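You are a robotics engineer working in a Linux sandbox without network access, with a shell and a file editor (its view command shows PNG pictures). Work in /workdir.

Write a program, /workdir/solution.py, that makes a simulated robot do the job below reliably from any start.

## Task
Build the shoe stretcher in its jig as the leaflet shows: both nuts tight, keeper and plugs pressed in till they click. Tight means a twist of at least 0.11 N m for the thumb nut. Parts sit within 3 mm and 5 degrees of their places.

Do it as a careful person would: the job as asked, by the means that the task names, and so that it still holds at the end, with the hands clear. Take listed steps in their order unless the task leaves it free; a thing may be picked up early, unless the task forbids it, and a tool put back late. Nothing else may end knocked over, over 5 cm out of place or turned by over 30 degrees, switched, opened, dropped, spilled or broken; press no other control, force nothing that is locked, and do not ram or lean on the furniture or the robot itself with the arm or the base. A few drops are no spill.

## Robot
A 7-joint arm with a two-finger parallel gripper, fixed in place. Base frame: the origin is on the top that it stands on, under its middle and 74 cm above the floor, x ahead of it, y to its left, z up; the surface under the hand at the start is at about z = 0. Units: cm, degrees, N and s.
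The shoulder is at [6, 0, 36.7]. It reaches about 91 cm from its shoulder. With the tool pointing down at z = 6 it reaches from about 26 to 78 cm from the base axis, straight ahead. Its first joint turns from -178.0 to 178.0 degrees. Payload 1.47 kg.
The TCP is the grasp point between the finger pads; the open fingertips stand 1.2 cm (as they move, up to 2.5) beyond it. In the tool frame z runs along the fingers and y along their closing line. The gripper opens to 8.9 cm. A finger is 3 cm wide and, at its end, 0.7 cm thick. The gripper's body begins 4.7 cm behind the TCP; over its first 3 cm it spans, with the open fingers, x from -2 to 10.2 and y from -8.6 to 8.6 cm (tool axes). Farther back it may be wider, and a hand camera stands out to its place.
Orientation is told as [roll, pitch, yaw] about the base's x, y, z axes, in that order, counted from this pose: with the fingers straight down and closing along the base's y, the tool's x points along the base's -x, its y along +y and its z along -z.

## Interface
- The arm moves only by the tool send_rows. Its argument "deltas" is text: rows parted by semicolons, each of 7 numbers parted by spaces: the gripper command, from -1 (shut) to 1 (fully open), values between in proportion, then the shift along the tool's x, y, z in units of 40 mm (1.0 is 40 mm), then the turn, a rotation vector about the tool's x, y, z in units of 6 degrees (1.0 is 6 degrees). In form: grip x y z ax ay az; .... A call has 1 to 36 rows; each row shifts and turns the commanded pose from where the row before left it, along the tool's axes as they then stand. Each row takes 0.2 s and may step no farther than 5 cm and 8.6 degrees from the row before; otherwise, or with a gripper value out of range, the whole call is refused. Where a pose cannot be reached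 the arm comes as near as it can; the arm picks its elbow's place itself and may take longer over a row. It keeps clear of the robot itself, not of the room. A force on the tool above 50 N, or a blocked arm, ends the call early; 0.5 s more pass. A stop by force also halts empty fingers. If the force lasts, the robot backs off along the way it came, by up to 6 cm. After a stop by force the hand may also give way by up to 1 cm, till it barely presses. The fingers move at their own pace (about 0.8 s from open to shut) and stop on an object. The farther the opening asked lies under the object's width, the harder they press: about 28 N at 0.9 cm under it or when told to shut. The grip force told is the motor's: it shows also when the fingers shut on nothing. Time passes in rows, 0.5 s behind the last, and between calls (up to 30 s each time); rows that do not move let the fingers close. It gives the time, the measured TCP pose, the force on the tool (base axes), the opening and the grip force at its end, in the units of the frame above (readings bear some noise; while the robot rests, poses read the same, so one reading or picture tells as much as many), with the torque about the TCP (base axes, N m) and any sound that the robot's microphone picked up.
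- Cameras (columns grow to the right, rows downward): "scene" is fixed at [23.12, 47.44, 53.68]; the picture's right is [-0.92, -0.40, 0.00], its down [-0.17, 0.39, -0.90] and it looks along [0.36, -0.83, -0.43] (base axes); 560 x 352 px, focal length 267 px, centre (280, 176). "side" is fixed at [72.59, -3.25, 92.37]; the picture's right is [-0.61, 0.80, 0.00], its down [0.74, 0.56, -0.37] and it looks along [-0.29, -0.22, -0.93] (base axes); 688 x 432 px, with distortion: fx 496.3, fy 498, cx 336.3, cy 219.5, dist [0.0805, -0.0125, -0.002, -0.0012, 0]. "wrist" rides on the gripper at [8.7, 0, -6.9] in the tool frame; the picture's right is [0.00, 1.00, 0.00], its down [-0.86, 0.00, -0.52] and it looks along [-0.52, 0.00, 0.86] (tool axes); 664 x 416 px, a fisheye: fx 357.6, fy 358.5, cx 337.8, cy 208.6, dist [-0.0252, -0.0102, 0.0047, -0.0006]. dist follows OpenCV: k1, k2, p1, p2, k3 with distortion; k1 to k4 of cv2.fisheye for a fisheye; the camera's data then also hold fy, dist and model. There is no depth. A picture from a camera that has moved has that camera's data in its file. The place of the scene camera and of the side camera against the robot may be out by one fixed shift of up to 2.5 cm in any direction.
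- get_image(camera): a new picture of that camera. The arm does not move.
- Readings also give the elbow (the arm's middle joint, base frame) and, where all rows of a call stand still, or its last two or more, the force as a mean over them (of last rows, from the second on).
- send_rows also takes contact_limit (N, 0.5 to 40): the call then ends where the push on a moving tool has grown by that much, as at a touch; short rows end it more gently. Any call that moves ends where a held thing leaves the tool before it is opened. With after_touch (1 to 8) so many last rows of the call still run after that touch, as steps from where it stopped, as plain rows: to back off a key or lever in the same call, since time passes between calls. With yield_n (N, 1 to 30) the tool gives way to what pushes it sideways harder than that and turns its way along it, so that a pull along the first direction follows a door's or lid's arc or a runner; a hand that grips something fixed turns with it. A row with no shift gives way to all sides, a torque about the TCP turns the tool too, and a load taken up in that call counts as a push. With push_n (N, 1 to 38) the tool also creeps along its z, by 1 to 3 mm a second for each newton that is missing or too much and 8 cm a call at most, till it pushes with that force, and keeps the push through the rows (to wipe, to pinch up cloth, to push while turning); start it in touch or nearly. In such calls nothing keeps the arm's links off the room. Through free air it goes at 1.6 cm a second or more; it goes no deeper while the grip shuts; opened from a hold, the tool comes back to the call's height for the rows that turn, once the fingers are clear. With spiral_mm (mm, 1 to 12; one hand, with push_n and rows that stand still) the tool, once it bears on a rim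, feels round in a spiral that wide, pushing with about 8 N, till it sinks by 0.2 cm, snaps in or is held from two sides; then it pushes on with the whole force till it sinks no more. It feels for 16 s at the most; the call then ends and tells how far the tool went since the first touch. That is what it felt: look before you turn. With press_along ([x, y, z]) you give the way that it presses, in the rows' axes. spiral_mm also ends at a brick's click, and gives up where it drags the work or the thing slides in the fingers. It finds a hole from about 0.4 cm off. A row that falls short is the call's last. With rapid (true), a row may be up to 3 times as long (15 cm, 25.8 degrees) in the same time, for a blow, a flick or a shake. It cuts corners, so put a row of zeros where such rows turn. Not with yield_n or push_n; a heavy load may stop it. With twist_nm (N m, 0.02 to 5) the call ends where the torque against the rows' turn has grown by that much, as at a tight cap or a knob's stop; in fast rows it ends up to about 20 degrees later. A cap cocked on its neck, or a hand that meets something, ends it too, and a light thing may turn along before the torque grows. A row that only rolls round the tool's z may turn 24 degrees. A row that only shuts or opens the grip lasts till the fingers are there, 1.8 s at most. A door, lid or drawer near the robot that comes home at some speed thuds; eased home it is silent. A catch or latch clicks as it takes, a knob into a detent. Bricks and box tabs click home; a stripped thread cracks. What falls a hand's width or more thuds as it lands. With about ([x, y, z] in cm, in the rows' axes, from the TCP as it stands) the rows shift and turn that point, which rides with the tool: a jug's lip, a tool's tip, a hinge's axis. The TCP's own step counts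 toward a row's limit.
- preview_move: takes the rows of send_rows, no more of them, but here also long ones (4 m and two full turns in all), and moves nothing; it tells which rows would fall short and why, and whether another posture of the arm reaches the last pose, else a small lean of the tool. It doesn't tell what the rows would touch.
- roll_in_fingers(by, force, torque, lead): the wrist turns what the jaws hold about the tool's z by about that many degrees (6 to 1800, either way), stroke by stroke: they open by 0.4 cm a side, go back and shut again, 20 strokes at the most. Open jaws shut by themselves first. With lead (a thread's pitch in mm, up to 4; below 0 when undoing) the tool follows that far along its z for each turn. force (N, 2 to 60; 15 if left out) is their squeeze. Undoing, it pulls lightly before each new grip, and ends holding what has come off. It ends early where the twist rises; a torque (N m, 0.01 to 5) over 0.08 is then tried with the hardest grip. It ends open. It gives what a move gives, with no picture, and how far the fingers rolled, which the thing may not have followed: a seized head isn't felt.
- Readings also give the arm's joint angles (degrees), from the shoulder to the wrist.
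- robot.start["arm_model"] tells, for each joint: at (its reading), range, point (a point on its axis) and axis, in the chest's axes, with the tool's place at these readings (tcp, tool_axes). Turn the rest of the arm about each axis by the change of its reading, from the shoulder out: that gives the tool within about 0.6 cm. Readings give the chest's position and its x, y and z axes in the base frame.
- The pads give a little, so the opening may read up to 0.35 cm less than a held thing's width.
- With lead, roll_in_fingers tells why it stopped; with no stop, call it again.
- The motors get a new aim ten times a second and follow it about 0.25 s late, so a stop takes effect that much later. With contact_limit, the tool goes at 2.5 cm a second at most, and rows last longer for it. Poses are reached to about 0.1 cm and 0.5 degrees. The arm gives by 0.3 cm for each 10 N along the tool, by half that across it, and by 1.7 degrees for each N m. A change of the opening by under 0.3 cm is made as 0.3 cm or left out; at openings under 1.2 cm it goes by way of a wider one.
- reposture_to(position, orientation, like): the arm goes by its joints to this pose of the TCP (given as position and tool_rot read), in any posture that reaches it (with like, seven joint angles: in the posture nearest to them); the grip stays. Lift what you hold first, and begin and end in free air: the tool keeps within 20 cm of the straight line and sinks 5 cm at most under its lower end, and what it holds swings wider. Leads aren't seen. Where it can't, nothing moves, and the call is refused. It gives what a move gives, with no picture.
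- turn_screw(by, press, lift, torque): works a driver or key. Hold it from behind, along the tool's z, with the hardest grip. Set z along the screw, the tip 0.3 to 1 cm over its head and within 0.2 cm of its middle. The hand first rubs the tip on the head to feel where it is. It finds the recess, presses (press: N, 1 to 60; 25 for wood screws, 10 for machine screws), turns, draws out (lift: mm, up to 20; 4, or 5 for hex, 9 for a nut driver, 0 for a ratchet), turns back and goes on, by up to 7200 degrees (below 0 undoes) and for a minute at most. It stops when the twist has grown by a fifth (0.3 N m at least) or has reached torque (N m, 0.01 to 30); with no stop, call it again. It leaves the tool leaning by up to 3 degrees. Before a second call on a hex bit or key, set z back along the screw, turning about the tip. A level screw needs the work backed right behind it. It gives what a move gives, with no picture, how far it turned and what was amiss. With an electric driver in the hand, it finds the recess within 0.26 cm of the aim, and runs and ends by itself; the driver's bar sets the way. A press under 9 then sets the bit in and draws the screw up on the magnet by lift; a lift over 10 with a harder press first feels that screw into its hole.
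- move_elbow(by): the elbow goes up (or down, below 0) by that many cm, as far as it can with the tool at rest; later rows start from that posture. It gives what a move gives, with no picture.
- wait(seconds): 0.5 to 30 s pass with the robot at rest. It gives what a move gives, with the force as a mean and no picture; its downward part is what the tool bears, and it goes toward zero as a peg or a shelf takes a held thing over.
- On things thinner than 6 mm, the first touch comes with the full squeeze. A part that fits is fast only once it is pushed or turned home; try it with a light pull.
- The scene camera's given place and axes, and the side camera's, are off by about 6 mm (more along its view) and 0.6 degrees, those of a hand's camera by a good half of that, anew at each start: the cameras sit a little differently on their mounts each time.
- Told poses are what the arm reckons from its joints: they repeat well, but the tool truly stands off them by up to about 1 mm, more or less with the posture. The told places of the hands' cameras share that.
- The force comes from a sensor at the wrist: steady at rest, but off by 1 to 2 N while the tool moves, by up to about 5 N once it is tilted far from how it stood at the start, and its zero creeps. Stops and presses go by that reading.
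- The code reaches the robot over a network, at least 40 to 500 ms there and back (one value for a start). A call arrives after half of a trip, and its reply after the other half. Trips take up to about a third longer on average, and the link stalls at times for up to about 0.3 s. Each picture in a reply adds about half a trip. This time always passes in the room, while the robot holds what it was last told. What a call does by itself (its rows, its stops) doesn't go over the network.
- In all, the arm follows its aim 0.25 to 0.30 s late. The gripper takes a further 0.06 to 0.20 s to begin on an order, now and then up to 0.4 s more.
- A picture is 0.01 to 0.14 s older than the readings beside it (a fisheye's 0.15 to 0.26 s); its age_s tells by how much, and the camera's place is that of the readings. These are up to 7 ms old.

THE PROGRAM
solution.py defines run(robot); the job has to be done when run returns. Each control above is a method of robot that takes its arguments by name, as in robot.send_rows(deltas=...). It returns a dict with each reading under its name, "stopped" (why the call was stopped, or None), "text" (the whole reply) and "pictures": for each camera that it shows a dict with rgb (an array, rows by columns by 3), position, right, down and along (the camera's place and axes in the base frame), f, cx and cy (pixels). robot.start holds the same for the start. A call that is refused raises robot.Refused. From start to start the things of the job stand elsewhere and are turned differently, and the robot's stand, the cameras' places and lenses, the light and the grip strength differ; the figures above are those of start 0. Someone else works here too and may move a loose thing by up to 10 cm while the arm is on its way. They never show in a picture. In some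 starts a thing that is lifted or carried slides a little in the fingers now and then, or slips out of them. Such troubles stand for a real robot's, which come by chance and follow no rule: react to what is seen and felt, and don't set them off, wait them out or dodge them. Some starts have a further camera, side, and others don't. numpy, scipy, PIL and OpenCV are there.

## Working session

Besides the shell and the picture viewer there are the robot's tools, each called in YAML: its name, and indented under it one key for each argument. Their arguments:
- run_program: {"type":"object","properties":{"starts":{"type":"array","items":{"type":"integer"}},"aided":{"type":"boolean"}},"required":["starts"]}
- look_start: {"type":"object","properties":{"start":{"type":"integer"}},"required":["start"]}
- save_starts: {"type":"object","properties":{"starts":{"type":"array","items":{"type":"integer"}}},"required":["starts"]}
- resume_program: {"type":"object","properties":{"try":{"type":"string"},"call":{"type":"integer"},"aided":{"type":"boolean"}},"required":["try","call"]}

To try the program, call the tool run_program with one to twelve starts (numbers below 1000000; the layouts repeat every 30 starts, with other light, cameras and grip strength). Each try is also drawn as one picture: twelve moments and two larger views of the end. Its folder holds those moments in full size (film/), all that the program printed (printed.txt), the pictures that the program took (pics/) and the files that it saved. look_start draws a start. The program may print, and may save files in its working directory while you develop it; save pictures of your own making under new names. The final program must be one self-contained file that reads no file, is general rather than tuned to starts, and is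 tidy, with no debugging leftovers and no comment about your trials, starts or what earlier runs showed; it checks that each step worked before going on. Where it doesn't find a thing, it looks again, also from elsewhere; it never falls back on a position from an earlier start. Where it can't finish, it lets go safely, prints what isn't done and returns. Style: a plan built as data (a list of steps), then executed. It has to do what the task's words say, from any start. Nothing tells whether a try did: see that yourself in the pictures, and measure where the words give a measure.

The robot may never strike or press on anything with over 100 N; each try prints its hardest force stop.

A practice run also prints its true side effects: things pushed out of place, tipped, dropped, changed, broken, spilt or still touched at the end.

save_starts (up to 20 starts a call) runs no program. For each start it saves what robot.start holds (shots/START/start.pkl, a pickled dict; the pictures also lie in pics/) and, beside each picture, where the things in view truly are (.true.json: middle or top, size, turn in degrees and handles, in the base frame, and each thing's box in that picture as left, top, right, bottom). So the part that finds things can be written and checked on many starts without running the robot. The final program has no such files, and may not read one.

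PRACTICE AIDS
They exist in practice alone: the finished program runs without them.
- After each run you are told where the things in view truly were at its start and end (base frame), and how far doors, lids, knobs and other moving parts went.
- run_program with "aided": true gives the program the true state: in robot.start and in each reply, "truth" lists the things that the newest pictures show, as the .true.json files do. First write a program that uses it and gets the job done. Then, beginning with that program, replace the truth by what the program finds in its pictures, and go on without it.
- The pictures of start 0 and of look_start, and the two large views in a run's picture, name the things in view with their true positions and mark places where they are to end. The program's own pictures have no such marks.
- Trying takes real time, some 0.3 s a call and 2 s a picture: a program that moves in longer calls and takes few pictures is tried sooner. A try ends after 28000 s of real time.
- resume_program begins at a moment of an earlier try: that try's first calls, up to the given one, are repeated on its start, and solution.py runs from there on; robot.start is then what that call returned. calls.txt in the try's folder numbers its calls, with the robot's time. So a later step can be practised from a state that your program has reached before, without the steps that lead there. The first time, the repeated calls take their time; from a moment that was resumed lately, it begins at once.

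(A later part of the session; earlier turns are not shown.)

```bash
cd /workdir/dev; cat src/60_grasp.py; cat t_g.py; cat t_x.py
```

```text
# ---------------------------------------------------------------- choosing a grasp

SLIDES = (0, -0.6, 0.6, -1.15, 1.15)
STEEPEST = rad(76)
HEADINGS = rad(np.arange(0, 360, 15))
NUDGE_WAYS = np.r_[HEADINGS, rad([end + bias for end in (0, 180) for bias in (-2.5, -1.5, -0.7, 0.7, 1.5, 2.5)])]
# The play of each open finger, the margin kept round the fingers, and what such a grasp costs.
PLAYS = ((0.7, 0.1, 0.0), (0.4, 0.1, 0.4), (0.24, 0.1, 1.0), (0.16, 0.1, 2.0), (1.3, 0.1, 2.5), (0.5, -0.03, 3.0), (0.2, -0.03, 4.0))


@dataclass
class Grasp:
    """The tool's poses, postures and openings where it takes a thing and where it lets go."""
    cost: float
    grip: Grip
    pick: np.ndarray
    q_pick: np.ndarray
    opening: float
    put: np.ndarray
    q_put: np.ndarray
    release: float
    drop: float


def pinches(grip, up):
    """Tool poses that take a grip, in the frame of a thing in which `up` is the vertical; and a cost for each."""
    if grip.around is None:
        closings = np.array([grip.across, -grip.across])
    else:
        level = np.cross(grip.around, up)
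        first = unit(level) if np.linalg.norm(level) > 0.03 else Y
        closings = turn(rad(np.arange(0, 360, 15))[:, None] * grip.around) @ first
    closings = closings[(abs(closings @ up) < 0.55) & (abs(closings[:, 2]) < 0.95)]
    y = np.repeat(closings, 72, 0)
    pitch = np.tile(rad(np.arange(0, 360, 5)), len(closings))[:, None]
    down = unit(y * y[:, 2:] - Z)
    z = np.cos(pitch) * down + np.sin(pitch) * np.cross(y, down)
    axes = np.stack([np.cross(y, z), y, z], -1)[z @ up < -0.3]
    offsets = np.array([(slide, 0, depth - tip_depth(grip.width)) for depth in grip.depths for slide in SLIDES])
    costs = np.array([1.2 * abs(slide) + 1.5 * abs(depth - grip.depths[0]) + 12 * max(0.1 - depth, 0) + grip.rough
                      for depth in grip.depths for slide in SLIDES])
    tools = pose(np.array(grip.centre) + offsets @ np.swapaxes(axes, 1, 2), axes[:, None])
    return tools.reshape(-1, 4, 4), np.tile(costs, len(axes))


def lean_cost(ups):
    """From the vertical in the tool's frame: grows as the tool leans, and faster as its closing line leaves the level."""
    return (np.arccos(np.clip(-ups[..., 2], -1, 1)) / rad(40)) ** 2 + (ups[..., 1] / 0.3) ** 2


def level_costs(poses, holds, width, lean):
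    """For each hold: its least lean cost at one of a thing's poses; infinite if it leans too far or dips into the table."""
    rows = np.unique(poses[:, 2].round(3), axis=0)[:, None, None] @ holds
    tips = np.c_[box((-1.5, 1.5), (-width / 2 - 0.7, width / 2 + 0.7), [tip_depth(width)]), np.ones(4)]
    free = ((rows[:, :, 0] @ tips.T).min(-1) > 0.12) & (rows[:, :, 0, 2] < -np.cos(lean))
    return np.where(free, lean_cost(rows[:, :, 0]), np.inf).min(0)


def widest_play(tools, grip, open_heights, shut_heights):
    """For each tool pose: the widest opening at which the fingers are free, and its cost, infinite if there is none."""
    openings, costs = np.zeros(len(tools)), np.full(len(tools), np.inf)
    left = np.flatnonzero(shut_heights.room(apply(tools, finger_points(grip.width + 0.5, grip.width + 0.4, -0.03))) > 0)
    for play, margin, cost in PLAYS:
        opening = max(grip.width + 2 * play, 1.3)
        free = np.minimum(open_heights.room(apply(tools[left], finger_points(opening, None, margin))),
                          shut_heights.room(apply(tools[left], finger_points(opening, grip.width + 0.4 - 3 * margin, margin)))) > margin + 0.03
        openings[left[free]], costs[left[free]] = opening, cost
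        left = left[~free]
    return openings, costs


def arm_cost(chain, tools, width, heights):
    """For each tool pose: the posture, and its cost, infinite where the arm can't take it or meets something."""
    q, reached = chain.solve(tools)
    reached &= chain.solve(shifted(tools, Z * 6.0), q, 8)[1]
    room = np.minimum(heights.room(apply(tools, body_points(width + 1.0)), True),
                      heights.room(link_points(chain.forward(q)[1]), True) - 0.5)
    costs = np.maximum(2 - room, 0) + 2 * np.maximum(abs(q[:, 6]) - rad(140), 0) + 8 * np.maximum(q[:, 3] - rad(155), 0)
    return q, np.where(reached & (room > 0.4), costs, np.inf)


def choose_grasp(chain, heights, thing, goals, rough=False, drop=0.0, lean=STEEPEST):
    """The best grasp that takes a thing to one of the goal poses, among `heights` that leave the thing out; or None.

    The hand may let go `drop` above the goal, and lean by up to `lean` there.
    """
    best, whole = None, heights.plus(thing.pieces())
    for grip in (grip for grip in thing.shape.grips if rough or not grip.rough):
        holds, costs = pinches(grip, thing.pose[2, :3])
        costs = (costs + 0.6 * level_costs(thing.pose[None], holds, grip.width, STEEPEST)
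                 + (0.6 if rough else 2.0) * level_costs(goals, holds, grip.width, lean))
        order, rest = np.argsort(costs)[:np.isfinite(costs).sum()], heights.plus(thing.pieces(grip.pieces))
        for first in range(0, len(order), 150):
            batch = order[first:first + 150]
            if best and costs[batch[0]] > best.cost:
                break
            picks = thing.pose @ holds[batch]
            openings, total = widest_play(picks, grip, whole, rest)
            free = np.flatnonzero(np.isfinite(total))
            if not len(free):
                continue
            q, strain = arm_cost(chain, picks[free], grip.width, whole)
            total = total[free] + costs[batch[free]] + strain
            for k in np.argsort(total):
                if total[k] < (best.cost if best else np.inf):
                    puts = goals @ holds[batch[free[k]]]
                    leaning = lean_cost(puts[:, 2])
                    puts = puts[leaning < leaning.min() + 0.3]
                    releases, extra = widest_play(shifted(puts, Z * drop), grip, heights, heights)
                    fit_in = np.flatnonzero(np.isfinite(extra))
                    if not len(fit_in):
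                        continue
                    q_put, strain = arm_cost(chain, puts[fit_in], grip.width, heights)
                    extra = 0.5 * extra[fit_in] + strain + 0.05 * abs(q_put - q[k]).sum(1)
                    m = extra.argmin()
                    if total[k] + extra[m] < (best.cost if best else np.inf):
                        best = Grasp(total[k] + extra[m], grip, picks[free[k]], q[k], openings[free[k]],
                                     puts[fit_in[m]], q_put[m], releases[fit_in[m]], drop)
    return best


def choose_push(chain, heights, point, along):
    """The pose and posture in which the shut fingertips press down on a point, lying along a line if they can."""
    yaw, pitch, roll = (v.ravel() for v in np.meshgrid(HEADINGS, rad([0, -15, 15, -30, 30]), rad([0, -12, 12, -24, 24])))
    axes = hand_axes(yaw, pitch, roll)
    tips = np.c_[1.5 * np.sign(-axes[:, 2, 0].round(3)), 0.7 * np.sign(-axes[:, 2, 1].round(3)), np.full(len(yaw), tip_depth(0))]
    tools = pose(point - (axes @ tips[..., None])[..., 0], axes)
    q, costs = arm_cost(chain, tools, 0.0, heights)
    costs += 3 * abs(pitch) + 2 * abs(roll) + 0.3 * abs(axes[:, :, 1] @ along) + 0.1 * abs(q[:, 6])
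    costs[heights.room(apply(tools, finger_points(0))) < 0.15] = np.inf
    if not np.isfinite(costs.min()):
        raise Trouble('no way to press')
    return tools[costs.argmin()], q[costs.argmin()]


def choose_nudge(chain, heights, thing, ahead):
    """How the shut fingertips can slide a hemmed-in small thing into the open: tool pose, posture and shift; or None."""
    body = thing.middle + 0.7 * (apply(thing.pose, thing.shape.points) - thing.middle)
    floor, top = np.percentile(apply(thing.pose, thing.shape.points)[:, 2], (0, 100))
    fingers = finger_points(0, margin=0.05)

    def hemmed(point):
        around = point * (1, 1, 0) + np.r_[ring(1.8, floor + 0.4), ring(2.8, floor + 0.4), ring(5.5, floor + 8)]
        return (around[:, 2] < heights.at(around)).mean()

    pushes = [(3 * hemmed(thing.middle + length * way) + 0.03 * length, length, way)
              for way in turn((ahead + NUDGE_WAYS)[:, None] * Z)[:, :, 0] for length in (3, 5, 8, 12, 16, 20, 25, 32)
              if heights.room(np.concatenate([body + s * way for s in np.arange(0.5, length + 1, 0.5)])) > 0]
    for cost, length, way in sorted(pushes, key=lambda push: push[0]):
        if cost - 0.03 * length > 3 * hemmed(thing.middle) - 0.4:
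            continue
        yaw, pitch, roll = (v.ravel() for v in np.meshgrid(math.atan2(way[1], way[0]) + HEADINGS[::6],
                                                           rad([0, -20, 20, -40, 40]), rad([0, -15, 15, -30, 30, -45, 45])))
        axes = hand_axes(yaw, pitch, roll)
        points = fingers @ np.swapaxes(axes, 1, 2)
        rise = points[..., 2] - points[..., 2].min(1, keepdims=True)
        tips = (points * (rise < 0.6)[..., None]).sum(1) / (rise < 0.6).sum(1)[:, None]
        front = np.where(rise < 2.0, (points - tips[:, None]) @ way, 0).max(1)
        behind = ((thing.middle - body) @ way).max() / 0.7 + 0.4
        tools = pose((thing.middle - tips - (front + behind)[:, None] * way) * (1, 1, 0)
                     + Z * (floor + 0.25 - points[..., 2].min(1, keepdims=True)), axes)
        costs = abs(pitch) + abs(roll) + 0.3 * abs(axes[:, :, 0] @ way)
        offsets = box([0], (0, -0.3, 0.3, -0.6, 0.6), (0, 0.2 * min(top - floor, 1.5))) @ np.array([way, np.cross(Z, way), Z])
        tools = shifted(tools, offsets[:, None]).reshape(-1, 4, 4)
        shift, costs = (length + 0.4) * way, (costs + np.linalg.norm(offsets, axis=1)[:, None]).ravel()
        for share in np.linspace(0, 1, 2 * length):
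            free = heights.room(apply(shifted(tools, share * shift), fingers)) > 0.1
            tools, costs = tools[free], costs[free]
        for share in (1, 0.75, 0.5, 0.25, 0) if len(tools) else ():
            q, strain = arm_cost(chain, shifted(tools, share * shift), -1.0, heights)
            costs += strain / 5
        if np.isfinite(costs).any():
            return tools[costs.argmin()], q[costs.argmin()], shift
    return None


def equivalents(shape, T):
    """All poses in which a shape fills the same place as at T."""
    spins = [flat(0, 0, 0, yaw) for yaw in rad(np.arange(0, 360, 15))] if shape.round else [np.eye(4)]
    return np.array([T @ spin @ flip for spin in spins for flip in shape.alike])


def nearest_like(shape, seat, T):
    """Of the poses in which a shape fills the seat, the one that is turned least from T."""
    poses = [seat @ flip for flip in shape.alike]
    if shape.round:
        poses = [P @ flat(0, 0, 0, yaw_of(inv(P) @ T)) for P in poses]
    return min(poses, key=lambda P: gap(P, T)[1])


def resting(shape, tilt, yaws):
    """Poses in which a shape rests on the plane z = 0 with its centre over the origin."""
    rotations = turn(yaws[:, None] * Z) @ turn(Y * rad(tilt))
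    return pose(-(rotations @ shape.centre) * (1, 1, 0) - Z * (shape.points @ rotations[0, 2]).min(), rotations)


def lay_bys(bench, thing, tilt, shoulder):
    """Poses on free stretches of the table, within easy reach, where a thing can wait."""
    heights = bench.heights(thing)
    heights.add(apply(bench.jig, box((-22, 19), (-8, 8), [1])))
    room = Heights(cells=cv2.distanceTransform(np.uint8(heights.cells < 0.05), cv2.DIST_L2, 5) * Heights.CELL)
    edge = thing.shape.size + 3
    spots = apply(bench.jig, box(np.arange(edge - 50, 42, 2.0), np.arange(edge - 35, 20, 2.0), [0]))
    radius = np.linalg.norm((spots - shoulder)[:, :2], axis=1)
    usual = 0.12 * np.maximum(abs(radius - 50) - 6, 0) + 0.02 * np.linalg.norm(spots - thing.middle, axis=1)
    goals = []
    for T in resting(thing.shape, tilt, rad(np.arange(0, 360, 30))):
        free = room.at(spots[:, None] + apply(T, thing.shape.points[::3])).min(1)
        costs = np.where((free > 2.0) & (radius > 30) & (radius < 68), usual + 0.35 * np.maximum(7 - free, 0), np.inf)
        order = np.argsort(costs)[:60]
        goals += [shifted(T, spots[k]) for k in order[thinned(spots[order], 6.0)[:3]] if np.isfinite(costs[k])]
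    return np.array([like for goal in goals for like in equivalents(thing.shape, goal)])


exec(open('/workdir/dev/t_way.py').read().split("if __name__")[0])
def counts(b,me,chain):
  H=b.heights(me); whole=H.plus(me.pieces())
  for grip in me.shape.grips:
    holds,costs=pinches(grip,me.pose[2,:3]); lc=level_costs(me.pose[None],holds,grip.width,STEEPEST) if len(holds) else np.zeros(0); ok=np.isfinite(lc); picks=me.pose@holds[ok]
    if not len(picks): print(grip.centre,'none'); continue
    q,r=chain.solve(picks); r6=r&chain.solve(shifted(picks,Z*6.0),q,8)[1]
    o,c=widest_play(picks,grip,whole,H.plus(me.pieces(grip.pieces))); q,a=arm_cost(chain,picks,grip.width,whole)
    body=whole.room(apply(picks,body_points(grip.width+1)),True)>.4
    print(np.round(grip.centre,1),grip.rough,len(picks),'reach',r.sum(),'+6',r6.sum(),'fingers',np.isfinite(c).sum(),'body',body.sum(),'arm',np.isfinite(a).sum(),'all',np.isfinite(a+c).sum(),'leans',np.unique((180-np.degrees(tilt_of(picks[np.isfinite(a)]))).round()))
if __name__=='__main__':
  b,me,views,chain,d=case(sys.argv[1]); print(me.pose[:3,3],np.degrees(yaw_of(me.pose))); counts(b,me,chain)
  show([draw(np.ascontiguousarray(np.uint8(v.rgb)),lambda x:x,v,me.shape,me.pose) for v in views],2,0.7)
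exec(open('/workdir/dev/t_route.py').read().split("if __name__")[0])
vs,d=reload('025_start21'); e=[e for e in d['events'] if e['name']=='inspect' and e['view']==53][0]
b,me=rebench(d,e); B,h=mock(d,b)
for t in b.things:
    if t.fitted: B.fitted[{TOES[1]:LEFT,TOES[-1]:RIGHT,HEEL:BACK}.get(t.shape,t.shape.name)]=t
g=B.grasp_for(PLAN[3],me); holding(B,me,g); B.held=inv(g.pick)@me.pose; way=np.array(B.way_in(PLAN[3],g.put)+[g.put]); H=b.heights(me)
q,ok=h.chain.solve(way); print(ok,np.degrees(q).round(),H.room(apply(way,body_points(1.0))),H.room(link_points(h.chain.forward(q)[1])),way[:,:3,3])
explain(h,way[0],g.q_put,H)
vs,d=reload('025_start26'); T=[t for r in d['views'][26:] for t in r['truth'] if 'heel' in t['name']][0]; print(T); ims=[]
c=np.array(T['centre'])
for k in range(24,120):
    v=vs[k]
    if v.sees(c+box((-3,3),(-3,3),(0,))).all() and np.linalg.norm(v.eye-c)<50 and len(ims)<6: ims.append(fullcrop(v,c+box((-6,6),(-6,6),(-2,2)),(300,200))[0]); print(k,end=' ')
show(ims,3)
```

```bash
cd /workdir/dev; cat src/50_hand.py src/55_bench.py src/70_eye.py
```

```text
# ---------------------------------------------------------------- moving the hand

GIVE = 0.03  # cm for each N along the tool


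class Hand:
    """Moves the hand by rows and keeps track of where it is."""

    def __init__(self, robot):
        self.robot, self.chain = robot, Chain(robot.start)
        self.lens = Lens()
        self.asked, self.load, self.gripped, self.clicked = FULL_OPENING, np.zeros((0, 3)), 0.0, False
        self.bumps = []
        self.note(robot.start)
        self.aim, self.unloaded = self.pose, self.force

    def note(self, reply):
        self.reply = reply
        self.pose = pose(reply['position'], Rotation.from_euler('xyz', reply['tool_rot'], degrees=True).as_matrix() @ DOWN)
        self.joints, self.opening = rad(reply['joint angles']), reply['width']
        self.force = np.array(reply['ft_force'], float)
        self.clicked |= any(sound in str(reply.get('heard')) for sound in ('snap', 'click'))
        if self.gripped and (self.opening < 0.4 * self.gripped or 'left the tool' in (reply['stopped'] or '')):
            self.load, self.gripped, self.aim = np.zeros((0, 3)), 0.0, self.pose
            raise Trouble('a part slipped out of the fingers')
        return reply

    def still(self):
        return [2 * self.asked / FULL_OPENING - 1, 0, 0, 0, 0, 0, 0]

    def rows(self, poses, step=4.0, swing=rad(8)):
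        rows, last = [], self.aim
        for goal in poses:
            far, angle = gap(last, goal)
            count = max(1, math.ceil(far / step), math.ceil(angle / swing))
            for T in between(last, goal, np.arange(1, count + 1) / count):
                move = inv(last) @ T
                rows.append([self.still()[0], *move[:3, 3] / 4, *turn_of(move[:3, :3]) / rad(6)])
                last = T
        return rows

    def send(self, rows, **options):
        text = '; '.join(' '.join('%.5f' % v for v in row) for row in rows)
        return self.note(self.robot.send_rows(deltas=text, **options))

    def follow(self, poses, step=4.0, swing=rad(8), **options):
        """Goes through the poses in straight lines; tells whether it came to the last one unhindered."""
        rows = self.rows(poses, step, swing)
        for first in range(0, len(rows), 36):
            if self.send(rows[first:first + 36], **options)['stopped']:
                self.aim = self.pose
                return False
        far, angle = gap(self.pose, poses[-1])
        arrived = far < 0.3 and angle < rad(1.5)
        self.aim = between(poses[-1], self.pose, [0.3])[0] if arrived else self.pose
        return arrived

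    def rise(self, height, step=2.0):
        return self.follow([shifted(self.aim, Z * height)], step)

    def touch(self, goal, force=3.0, step=0.25):
        """Creeps toward a pose till it meets something; tells whether it did."""
        self.unloaded, self.clicked = self.force, False
        self.follow([goal], step, contact_limit=force)
        return bool(self.reply['stopped'])

    def feel_round(self):
        """From a touch on a rim, feels for the hole."""
        self.send([self.still()] * 15, push_n=8, spiral_mm=3.5, press_along=[float(v) for v in -self.pose[2, :3]])
        self.aim = self.pose

    def bear_down(self, most, floor):
        """From a touch, pushes straight down in stages till a click, a force or a height; then eases off.

        Gives the force and the position that it came to.
        The arm gives sideways under load, so each stage also takes back the drift and the side force of the last.
        """
        start, back, load = self.pose, np.zeros(2), self.force - self.unloaded
        self.aim = aim = shifted(self.aim, -Z * GIVE * max(load[2], 0))
        for stage in range(14):
            if self.clicked or load[2] > most - 2 or self.pose[2, 3] < floor or stage and self.reply['stopped']:
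                break
            more = min(most - load[2], 5.0 if stage < 2 else 8.0)
            back = back - 0.8 * ((self.pose - start)[:2, 3] - 0.6 * GIVE * load[:2])
            back, aim = back * (1 + more / max(load[2], 8.0)), shifted(aim, -Z * GIVE * more)
            rows, self.aim = self.rows([shifted(aim, np.r_[back, 0])], 0.1), shifted(aim, np.r_[back, 0])
            self.send(rows + [self.still()] * 2)
            load = self.force - self.unloaded
        if self.reply['stopped']:
            self.aim = self.pose
        reached = self.pose[:3, 3]
        self.follow([pose(reached - np.r_[0.3 * (reached[:2] - start[:2, 3]), -0.03], start[:3, :3])], 0.4)
        return load[2], reached

    def roll(self, degrees, torque, lead):
        """Turns what stands between the open jaws; gives how far the fingers rolled and whether the torque was reached."""
        reply = self.note(self.robot.roll_in_fingers(by=degrees, torque=torque, lead=lead))
        self.aim, self.asked = self.pose, self.opening
        return abs(reply.get('fingers rolled', 0)), 'torque' in (reply['stopped'] or '')

    def unwind(self):
        """Rolls the wrist well back into its range."""
        self.follow([self.aim @ flat(0, 0, 0, np.clip(self.joints[6], -1.5, 1.5) - self.joints[6])], swing=rad(20))

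    def set_opening(self, opening):
        self.asked = float(np.clip(opening, 0, FULL_OPENING))
        self.load, self.gripped = np.zeros((0, 3)), 0.0
        self.send([self.still()])

    def look(self):
        picture = self.robot.get_image(camera='wrist')['pictures']['wrist']
        return View(picture, self.pose, self.opening, self.lens)

    def hull(self, poses, q, opening):
        """For each pose and posture: points on the fingers, the load, the hand's body and the arm."""
        return np.concatenate([apply(poses, np.r_[finger_points(opening)[::3], self.load, body_points(opening)]),
                               link_points(self.chain.forward(q)[1]) - Z], 1)

    def rooms(self, poses, q, heights, opening):
        points = self.hull(poses, q, opening)
        return points[..., 2] - heights.at(points, True)

    def clearance(self, poses, q, heights, opening):
        return self.rooms(poses, q, heights, opening).min(1)

    def exits(self, T, q, heights):
        """Free ways up from a pose, straight or toward the middle of the arm's range, each as (poses, last posture)."""
        out = T[:2, 3] - self.chain.shoulder[:2]
        radius = np.linalg.norm(out)
        slide = np.r_[unit(out) * (max(38 - radius, 8) if radius < 52 else min(66 - radius, -8)), 0]
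        shifts = [(slide, slide + Z * lift) for lift in (4, 13, 28)]
        if not under_plate(apply(T, self.load)):
            shifts += [(0 * Z, Z * lift) for lift in (0, 4, 8, 13, 20, 28, 36)]
            shifts += [(Z * first, Z * lift + slide) for first, lift in ((0, 4), (2, 6), (4, 8), (8, 13), (4, 20), (8, 30))]
        ways = [[T, shifted(T, first), shifted(T, last)] for first, last in shifts]
        fine = np.concatenate([between(a, b, np.linspace(0.2, 1, 5)) for way in ways for a, b in zip(way, way[1:])])
        postures, free = self.chain.solve(fine, q, 16)
        at_first = self.rooms(T[None], q[None], heights, self.opening)
        rooms = self.rooms(fine, postures, heights, self.opening)
        free &= (rooms > np.minimum(at_first - 0.01, 0.8)).all(1) | (np.linalg.norm((fine - T)[:, :2, 3], axis=1) < 0.01)
        return [(way[1:], last) for way, last, ok in zip(ways, postures[9::10], free.reshape(-1, 10).all(1)) if ok]

    def route(self, goal, q_goal, heights):
        """Poses that lead up, over whatever is in the way, and down to the goal; None if there are none."""
        q_now = self.chain.solve(self.aim[None], self.joints * (1, 1, 0, 1, 1, 1, 1))[0][0]
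        starts = self.exits(self.aim, q_now, heights) or [([self.aim], q_now)]
        ends = self.exits(goal, q_goal, heights)
        pairs = sorted(((a, b) for a in starts for b in ends),
                       key=lambda p: gap(self.aim, p[0][0][-1])[0] + gap(goal, p[1][0][-1])[0] + max(p[0][0][-1][2, 3], p[1][0][-1][2, 3]))
        for (up, qa), (down, qb) in pairs:
            q = np.r_[[qa], joint_line(qa, qb, rad(7))]
            over = self.chain.forward(q)[0]
            if (self.clearance(over, q, heights, self.opening).min() > 2.0
                    and all(np.linalg.norm(over[:, :3, 3] - bump, axis=1).min() > 6 for bump in self.bumps)):
                way = [self.aim] + up + list(over[1:-1]) + down[::-1] + [goal]
                return [b for a, b in zip(way, way[1:]) if max(gap(a, b)) > 1e-3]
        return None

    def detour(self, goal, q_goal, heights):
        """Poses of a way to the goal that is found by trying postures at random; None if none is found.

        A point of the robot that is close to something at either end may stay as close while it is near that end.
        """
        chain = self.chain
        poses = np.array([self.aim, goal])
        ends = chain.solve(poses, np.array([self.joints, q_goal]))[0]
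        at_ends = self.hull(poses, ends, self.opening)

        def free(q):
            poses = chain.forward(q)[0]
            points, ok = self.hull(poses, q, self.opening), poses[:, 2, 2] < 0
            for wide, need in ((True, 2.0), (False, 0.5)):
                for end in at_ends:
                    need = np.where(np.linalg.norm(points - end, axis=2) < 6, np.minimum(need, end[:, 2] - heights.at(end, wide) - 0.1), need)
                ok &= (points[..., 2] - heights.at(points, wide) > need).all(1)
            return ok & [all(np.linalg.norm(T[:3, 3] - bump) > 6 for bump in self.bumps) for T in poses]

        way = joint_way(ends, free)
        return way if way is None else list(chain.forward(way)[0]) + [goal]

    def travel(self, goal, q_goal, heights, opening=None):
        """Goes to a pose through free air; an empty hand may be given an opening on the way."""
        self.straighten(heights, rad(45 if self.gripped else 28))
        if opening is not None and abs(opening - self.asked) > 0.05:
            self.set_opening(opening)
        for _ in range(3):
            way = self.route(goal, q_goal, heights)
            if way is None:
                way = self.detour(goal, q_goal, heights)
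            if way is None:
                raise Trouble('no free way for the hand')
            way = [self.aim] + way
            if len(way) == 1 or self.follow(way[1:], 3.0, rad(6)):
                return
            if self.reply['stopped']:
                self.bumps.append(self.pose[:3, 3])
                passed = np.argmin([sum(gap(self.pose, a)) + sum(gap(self.pose, b)) - sum(gap(a, b)) for a, b in zip(way, way[1:])])
                self.follow(way[passed::-1], 2.0, rad(6))
                raise Trouble('the hand has met something on its way')
            self.rise(5.0)
            self.unwind()
            self.straighten(heights, 0.0)
        raise Trouble('the hand does not come to its place')

    def straighten(self, heights, astray):
        """Takes an arm that has gone astray by this angle out into free air, and there back to the elbow-up posture."""
        q, reached = (answer[0] for answer in self.chain.solve(self.aim[None]))
        if not reached:
            q = self.chain.solve(self.aim[None], self.joints * (1, 1, 0, 1, 1, 1, 1))[0][0]
        if abs(q - self.joints).max() < astray:
            return
        for way, last in sorted(self.exits(self.aim, q, heights), key=lambda out: gap(self.aim, out[0][-1])[0]):
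            if last[1] > rad(-8) and self.clearance(way[-1][None], last[None], heights, self.opening)[0] > 7 and self.follow(way):
                with suppress(self.robot.Refused):
                    self.note(self.robot.reposture_to(position=self.reply['position'], orientation=self.reply['tool_rot'],
                                                      like=[float(a) for a in np.degrees(last)]))
                    self.aim = self.pose
                return

    def camera_poses(self, target, distance, slants, headings):
        """Tool poses from which the camera looks at the target, for each slant from the vertical and each heading."""
        slant, heading = (v.ravel() for v in np.meshgrid(slants, headings))
        axes = hand_axes(heading, rad(31.1) - slant)
        eye = target - distance * axes @ CAMERA_MOUNT[:3, 2]
        return pose(eye - axes @ CAMERA_MOUNT[:3, 3], axes)


# ---------------------------------------------------------------- what is known of the bench

SMALL = {'red': [SLEEVE], 'steel': [LINK], 'brass': [NUT, KEEPER, SPACER], 'black': [PLUG, KNURLED_NUT]}
LEAST_SCORE = {HEEL: 4.8, TOES[1]: 4.4, TOES[-1]: 4.4}


@dataclass(eq=False)
class Thing:
    shape: Shape
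    pose: np.ndarray
    score: float = 0.0
    fitted: bool = False
    home: bool = False
    presses: int = 0

    @property
    def middle(self):
        return apply(self.pose, self.shape.centre)

    def pieces(self, but=()):
        return [apply(self.pose, piece) for k, (piece, _) in enumerate(self.shape.pieces) if k not in but]

    def distance(self, points):
        """How far points lie from the thing's box."""
        local, corners = apply(inv(self.pose), points), self.shape.points
        return np.linalg.norm(local - np.clip(local, corners.min(0), corners.max(0)), axis=-1)


class Bench:
    """The jig, the fixtures round it and the things that lie about."""

    def __init__(self, jig, board, leaflet):
        self.jig, self.board, self.leaflet, self.things = jig, board, leaflet, []
        self.ground = Heights()
        self.ground.add(apply(jig, prism(JIG_OUTLINE, 0, JIG_TOP)))
        for pocket in POCKETS:
            self.ground.add(apply(jig, prism(pocket, 0, 0)), POCKET_FLOOR, sunk=True)
        for piece, _ in BOARD.pieces:
            self.ground.add(apply(board, piece))
        for hole in BOARD.holes:
            self.ground.add(apply(board, hole + ring(0.45, 0, 8)), 1.0, sunk=True)
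        self.fixtures = self.ground.plus(robot_stand() + leaflet_steps(leaflet) + [apply(jig, piece) for piece in NEXT_JOB + [WALL]])

    def greys(self):
        """Pieces that cover the jig's pockets and the leaflet, which in the shade look much like a plug."""
        return ([apply(self.jig, prism(pocket, POCKET_FLOOR, JIG_TOP)) for pocket in POCKETS]
                + [apply(self.leaflet, box((x, x + 3), ys, [0]) @ LEAN.T) for x in range(-21, 21, 3) for ys in ((0, 4), (4, 10))])

    @property
    def floor(self):
        """What a loose thing may rest on."""
        return self.ground.plus(piece for thing in self.things if thing.fitted for piece in thing.pieces())

    def heights(self, *without):
        return self.fixtures.plus(piece for thing in self.things if thing not in without for piece in thing.pieces())

    def exposed(self, thing):
        """A thing's shape with only those marks that no part fitted to it covers."""
        covers = [apply(inv(thing.pose) @ t.pose, t.shape.points) for t in self.things if t.fitted and t.shape not in LEAST_SCORE]

        def free(point):
            return all(np.linalg.norm(points - point, axis=1).min() > 1.1 for points in covers)

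        return replace(thing.shape, holes=[hole for hole in thing.shape.holes if free(hole)],
                       pieces=[(piece, colour if free(piece.mean(0)) else None) for piece, colour in thing.shape.pieces])

    def holds(self, points):
        """Whether points lie in this job's part of the bench."""
        x, y, _ = apply(inv(self.jig), points).T
        along, behind, _ = apply(inv(self.leaflet), points).T
        return (x > -48.5) & (x < 45.5) & (y > -33) & (y < 43) & ((behind < 0) | (abs(along) > 21))

    def loose(self, *shapes):
        return sorted((t for t in self.things if t.shape in shapes and not t.fitted), key=lambda t: -t.score)

    def movable(self, *but):
        """The loose parts of this job."""
        return [thing for thing in self.things if thing.shape.grips and not thing.fitted and thing not in but]

    def on_jig(self):
        """The loose parts that lie on the jig or over it, the biggest first."""
        def over(thing):
            x, y, _ = apply(inv(self.jig) @ thing.pose, thing.shape.points).T
            return ((abs(x) < 16.8) & (abs(y) < 5.8)).any()

        return sorted(filter(over, self.movable()), key=lambda t: -t.shape.size)

    def things_at(self, point):
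        return [thing for thing in self.things if thing.shape not in (SPINDLE, LINK) and thing.distance(point) < 0.25]

    def scene(self, colour):
        """The surroundings in which to look for loose small things of a colour."""
        others = [thing for thing in self.things if thing.fitted or thing.shape not in SMALL[colour]]
        hidden = [piece for thing in others for piece, (_, own) in zip(thing.pieces(), thing.shape.pieces)
                  if own == colour or own == 'steel' and colour == 'black' or own and thing.shape is SPINDLE]
        return Scene(self.floor, self.heights(*(t for t in self.things if t.shape not in LEAST_SCORE)), hidden)

    def notice_big(self, views):
        """Adds the spindle, the toe halves and the heel block where they are not known and the pictures show them."""
        known = [thing.shape for thing in self.things]
        if not views:
            return
        if SPINDLE not in known:
            T, agreed = find_spindle(views, self.holds)
            if agreed > 0.35:
                self.things.append(Thing(SPINDLE, T, agreed))
        for shapes in ([toe for toe in TOES.values() if toe not in known], [HEEL] * (HEEL not in known)):
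            for score, shape, T in find_by_holes(shapes, views, self.floor, self.holds) if shapes else []:
                if score > LEAST_SCORE[shape] and not self.loose(shape) and not self.things_at(apply(T, shape.centre)):
                    self.things.append(Thing(shape, T, score))

    def notice_small(self, views, centre=None, radius=np.inf, but=None):
        """Renews the loose small things round a centre from the pictures; without a centre, only adds to them."""
        def wanted(points):
            return self.holds(points) & (True if centre is None else np.linalg.norm((points - centre)[:, :2], axis=1) < radius)

        if not views:
            return
        if centre is not None:
            heights, eyes = self.heights(), np.array([view.eye for view in views])
            for thing in self.loose(*sum(SMALL.values(), [])):
                top = thing.middle + Z * 0.5
                if (thing is not but and wanted(top[None])[0] and all(view.sees(top + ring(1.2, 0, 4)).all() for view in views)
                        and in_sight(heights, top, eyes, 1.6).all()):
                    self.things.remove(thing)
        for colour, shapes in SMALL.items():
            for shape, T, agreed in spot_small(shapes, views, self.scene(colour), wanted):
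                middle = apply(T, shape.centre)
                if not self.things_at(middle) and all(np.linalg.norm(t.middle - middle) > 1.3 for t in self.things):
                    self.things.append(Thing(shape, T, agreed))


# ---------------------------------------------------------------- looking for things

SEARCH_SPOTS = [(-25, 8), (0, 8), (25, 8), (22, -17), (-24, -16), (-32, 28), (32, 28), (0, -19), (-44, 4), (0, 18)]
UNDER_PLATE = np.array([(11, 19, 3), (11, -10, 3), (-2, 19, 3), (-2, -10, 3), (11, 5, 3)], float)


class Scout:
    """Takes pictures with the hand's camera and keeps the bench's record up to date."""

    def __init__(self, hand):
        self.hand, self.bench, self.dismissed = hand, None, []

    def peer(self, point, heights, distances, slants, others=()):
        """A picture of a point, from the first distance and slant if possible, and from another side than `others`."""
        hand = self.hand
        tools = np.concatenate([hand.camera_poses(point, distance, rad(slants), HEADINGS) for distance in distances])
        costs = np.repeat(0.25 * np.arange(len(distances)), len(tools) // len(distances))
        costs += np.tile(0.3 * np.arange(len(slants)), len(tools) // len(slants))
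        eyes = apply(tools, [CAMERA_MOUNT[:3, 3]])[:, 0]
        for other in others:
            along = unit(eyes - point) @ unit(other.eye - point)
            costs += 4 * np.maximum(along - np.cos(rad(1.1 * slants[0] + 10)), 0)
        q, reached = hand.chain.solve(tools)
        costs += 0.08 * abs(q - hand.joints).sum(1) + 2.0 * ~in_sight(heights, point, eyes, 1.6) + 2 * np.maximum(abs(q[:, 6]) - 2.5, 0)
        costs += 2 * np.maximum(-q[:, 1], 0) + (1.5 * ~in_sight(self.bench.ground, point, eyes, 0.5) if self.bench else 0)
        costs += 5 * behind_stand(eyes[:, None], point + ring(3.0, 1.0, 6)).mean(1)
        free = np.flatnonzero(reached)
        free = free[hand.clearance(tools[free], q[free], heights, FULL_OPENING) > 1.5] if len(free) else free
        best = free[np.argsort(costs[free])]
        for plan, k in [(hand.route, k) for k in best[:6]] + [(hand.detour, k) for k in best[:1]]:
            if plan(tools[k], q[k], heights) is not None:
                hand.travel(tools[k], q[k], heights, FULL_OPENING)
                return hand.look()
        return None

    def pictures(self, point, count, distances, slants, heights=None):
        views, heights = [], heights or self.bench.heights()
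        for _ in range(count):
            view = self.peer(point, heights, distances, slants, views)
            views += [view] if view else []
        return views

    def overview(self, point, heights=None):
        return self.pictures(point, 1, (43, 48, 36), (0, 10, 20, 30, 40, 50), heights)

    def peek(self, point):
        return self.pictures(point, 2, (26, 30, 22), (55, 45, 65, 35))

    def survey(self):
        """Finds the jig, the board and the leaflet, sets the camera right, and notes what lies about."""
        hand, unknown = self.hand, Heights(27.5).plus(robot_stand())
        hand.rise(max(32 - hand.pose[2, 3], 0.5))
        views, jig, ahead = [], None, hand.chain.azimuth(hand.pose)
        for swing in (0, -0.8, 0.8, -1.6, 1.6, 0.4, -0.4):
            if jig is None:
                views += self.overview(hand.chain.shoulder * (1, 1, 0) + 45 * turn(Z * (ahead + swing))[:, 0], unknown)
                jig = spot_jig(views)
        if jig is None:
            raise Trouble('the jig is not to be seen')
        unknown.add(apply(jig, WALL))
        for x, y in SEARCH_SPOTS[:3]:
            views += self.overview(apply(jig, (x, y, 0)), unknown)
        jig = calibrate(views, jig, hand.lens)
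        board = find_fixture(BOARD, jig, views, np.arange(0, 14, 0.7), np.arange(12, 19, 0.5))
        leaflet = find_fixture(LEAFLET, jig, views, np.arange(-12, 8, 1.0), np.arange(20, 30, 0.5))
        if board is None or leaflet is None:
            raise Trouble('the parts board or the leaflet is not to be seen')
        cautious = Bench(jig, board, leaflet).fixtures
        cautious.cells = np.maximum(cautious.cells, 5.5)
        close = self.pictures(apply(jig, (0, 0, JIG_TOP)), 2, (21, 24, 28), (20, 10, 30), cautious)
        views += close
        self.bench = Bench(calibrate(views, jig, hand.lens), board, leaflet)
        hand.lens.greys = self.bench.greys()
        self.bench.notice_big(views)
        self.bench.notice_small(views)

    def inspect(self, thing):
        """Measures a loose thing from close by and tells whether it is there; forgets it if not."""
        bench, point = self.bench, thing.middle

        def near(points):
            return thing.distance(points) < 2.5

        if thing.shape is SPINDLE:
            views = self.pictures(point, 2, (24, 28, 34), (30, 20, 40, 50))
            T, score = find_spindle(views, near) if views else (None, 0)
            shape, found = SPINDLE, score > 0.35
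        elif thing.shape in LEAST_SCORE:
            views = self.pictures(point, 2, (20, 24, 30), (25, 15, 35, 45, 55))
            kin = [HEEL] if thing.shape is HEEL else list(TOES.values())
            score, shape, T = (views and find_by_holes(kin, views, bench.floor, near) or [(0, thing.shape, None)])[0]
            found = score > LEAST_SCORE[shape]
        else:
            slants = (30, 20, 40, 50) if thing.shape is LINK else (57, 48, 38, 28)
            views = self.pictures(point, 2, (16, 19, 23, 28), slants)
            colour = thing.shape.colour
            shape, T, score = find_small(SMALL[colour], point, views, bench.scene(colour), fine=True)
            twins = [other for other in bench.things_at(apply(T, shape.centre)) if other is not thing] if shape else []
            found = score > 0.4 and not any(other.fitted or other.shape in LEAST_SCORE for other in twins)
            bench.things = [other for other in bench.things if not (found and other in twins)]
        if found:
            T = levelled(shape, T, views, bench.floor) if shape in LEAST_SCORE else settled(shape, T, bench.floor)
            thing.shape, thing.pose, thing.score = shape, T, score
        else:
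            bench.things.remove(thing)
        if views:
            bench.notice_small(views, point, thing.shape.size + 5, but=thing)
        return found

    def find(self, shape, choose):
        """A loose thing of this shape, freshly measured. Looks about until it has one."""
        bench = self.bench
        overviews = [(self.overview, apply(bench.jig, (x, y, 0))) for x, y in SEARCH_SPOTS]
        looks = overviews[3:] + overviews[:3] + [(self.peek, spot) for spot in UNDER_PLATE[bench.holds(UNDER_PLATE)]] + overviews[3:]
        while looks:
            doubts = {thing: sum(thing.distance(point) < 0.3 for point in self.dismissed) for thing in bench.loose(shape)}
            fewest = min(doubts.values(), default=2)
            if fewest < 2 and len(self.dismissed) < 25:
                thing = choose([thing for thing in doubts if doubts[thing] == fewest])
                point = thing.middle
                if self.inspect(thing) and thing.shape is shape:
                    return thing
                self.dismissed.append(point)
                looks.insert(0, (self.overview, point * (1, 1, 0)))
            look, spot = looks.pop(0)
            views = look(spot)
            bench.notice_big(views)
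            bench.notice_small(views)
        self.dismissed.clear()
        raise Missing('no %s to be found' % shape.name)
```

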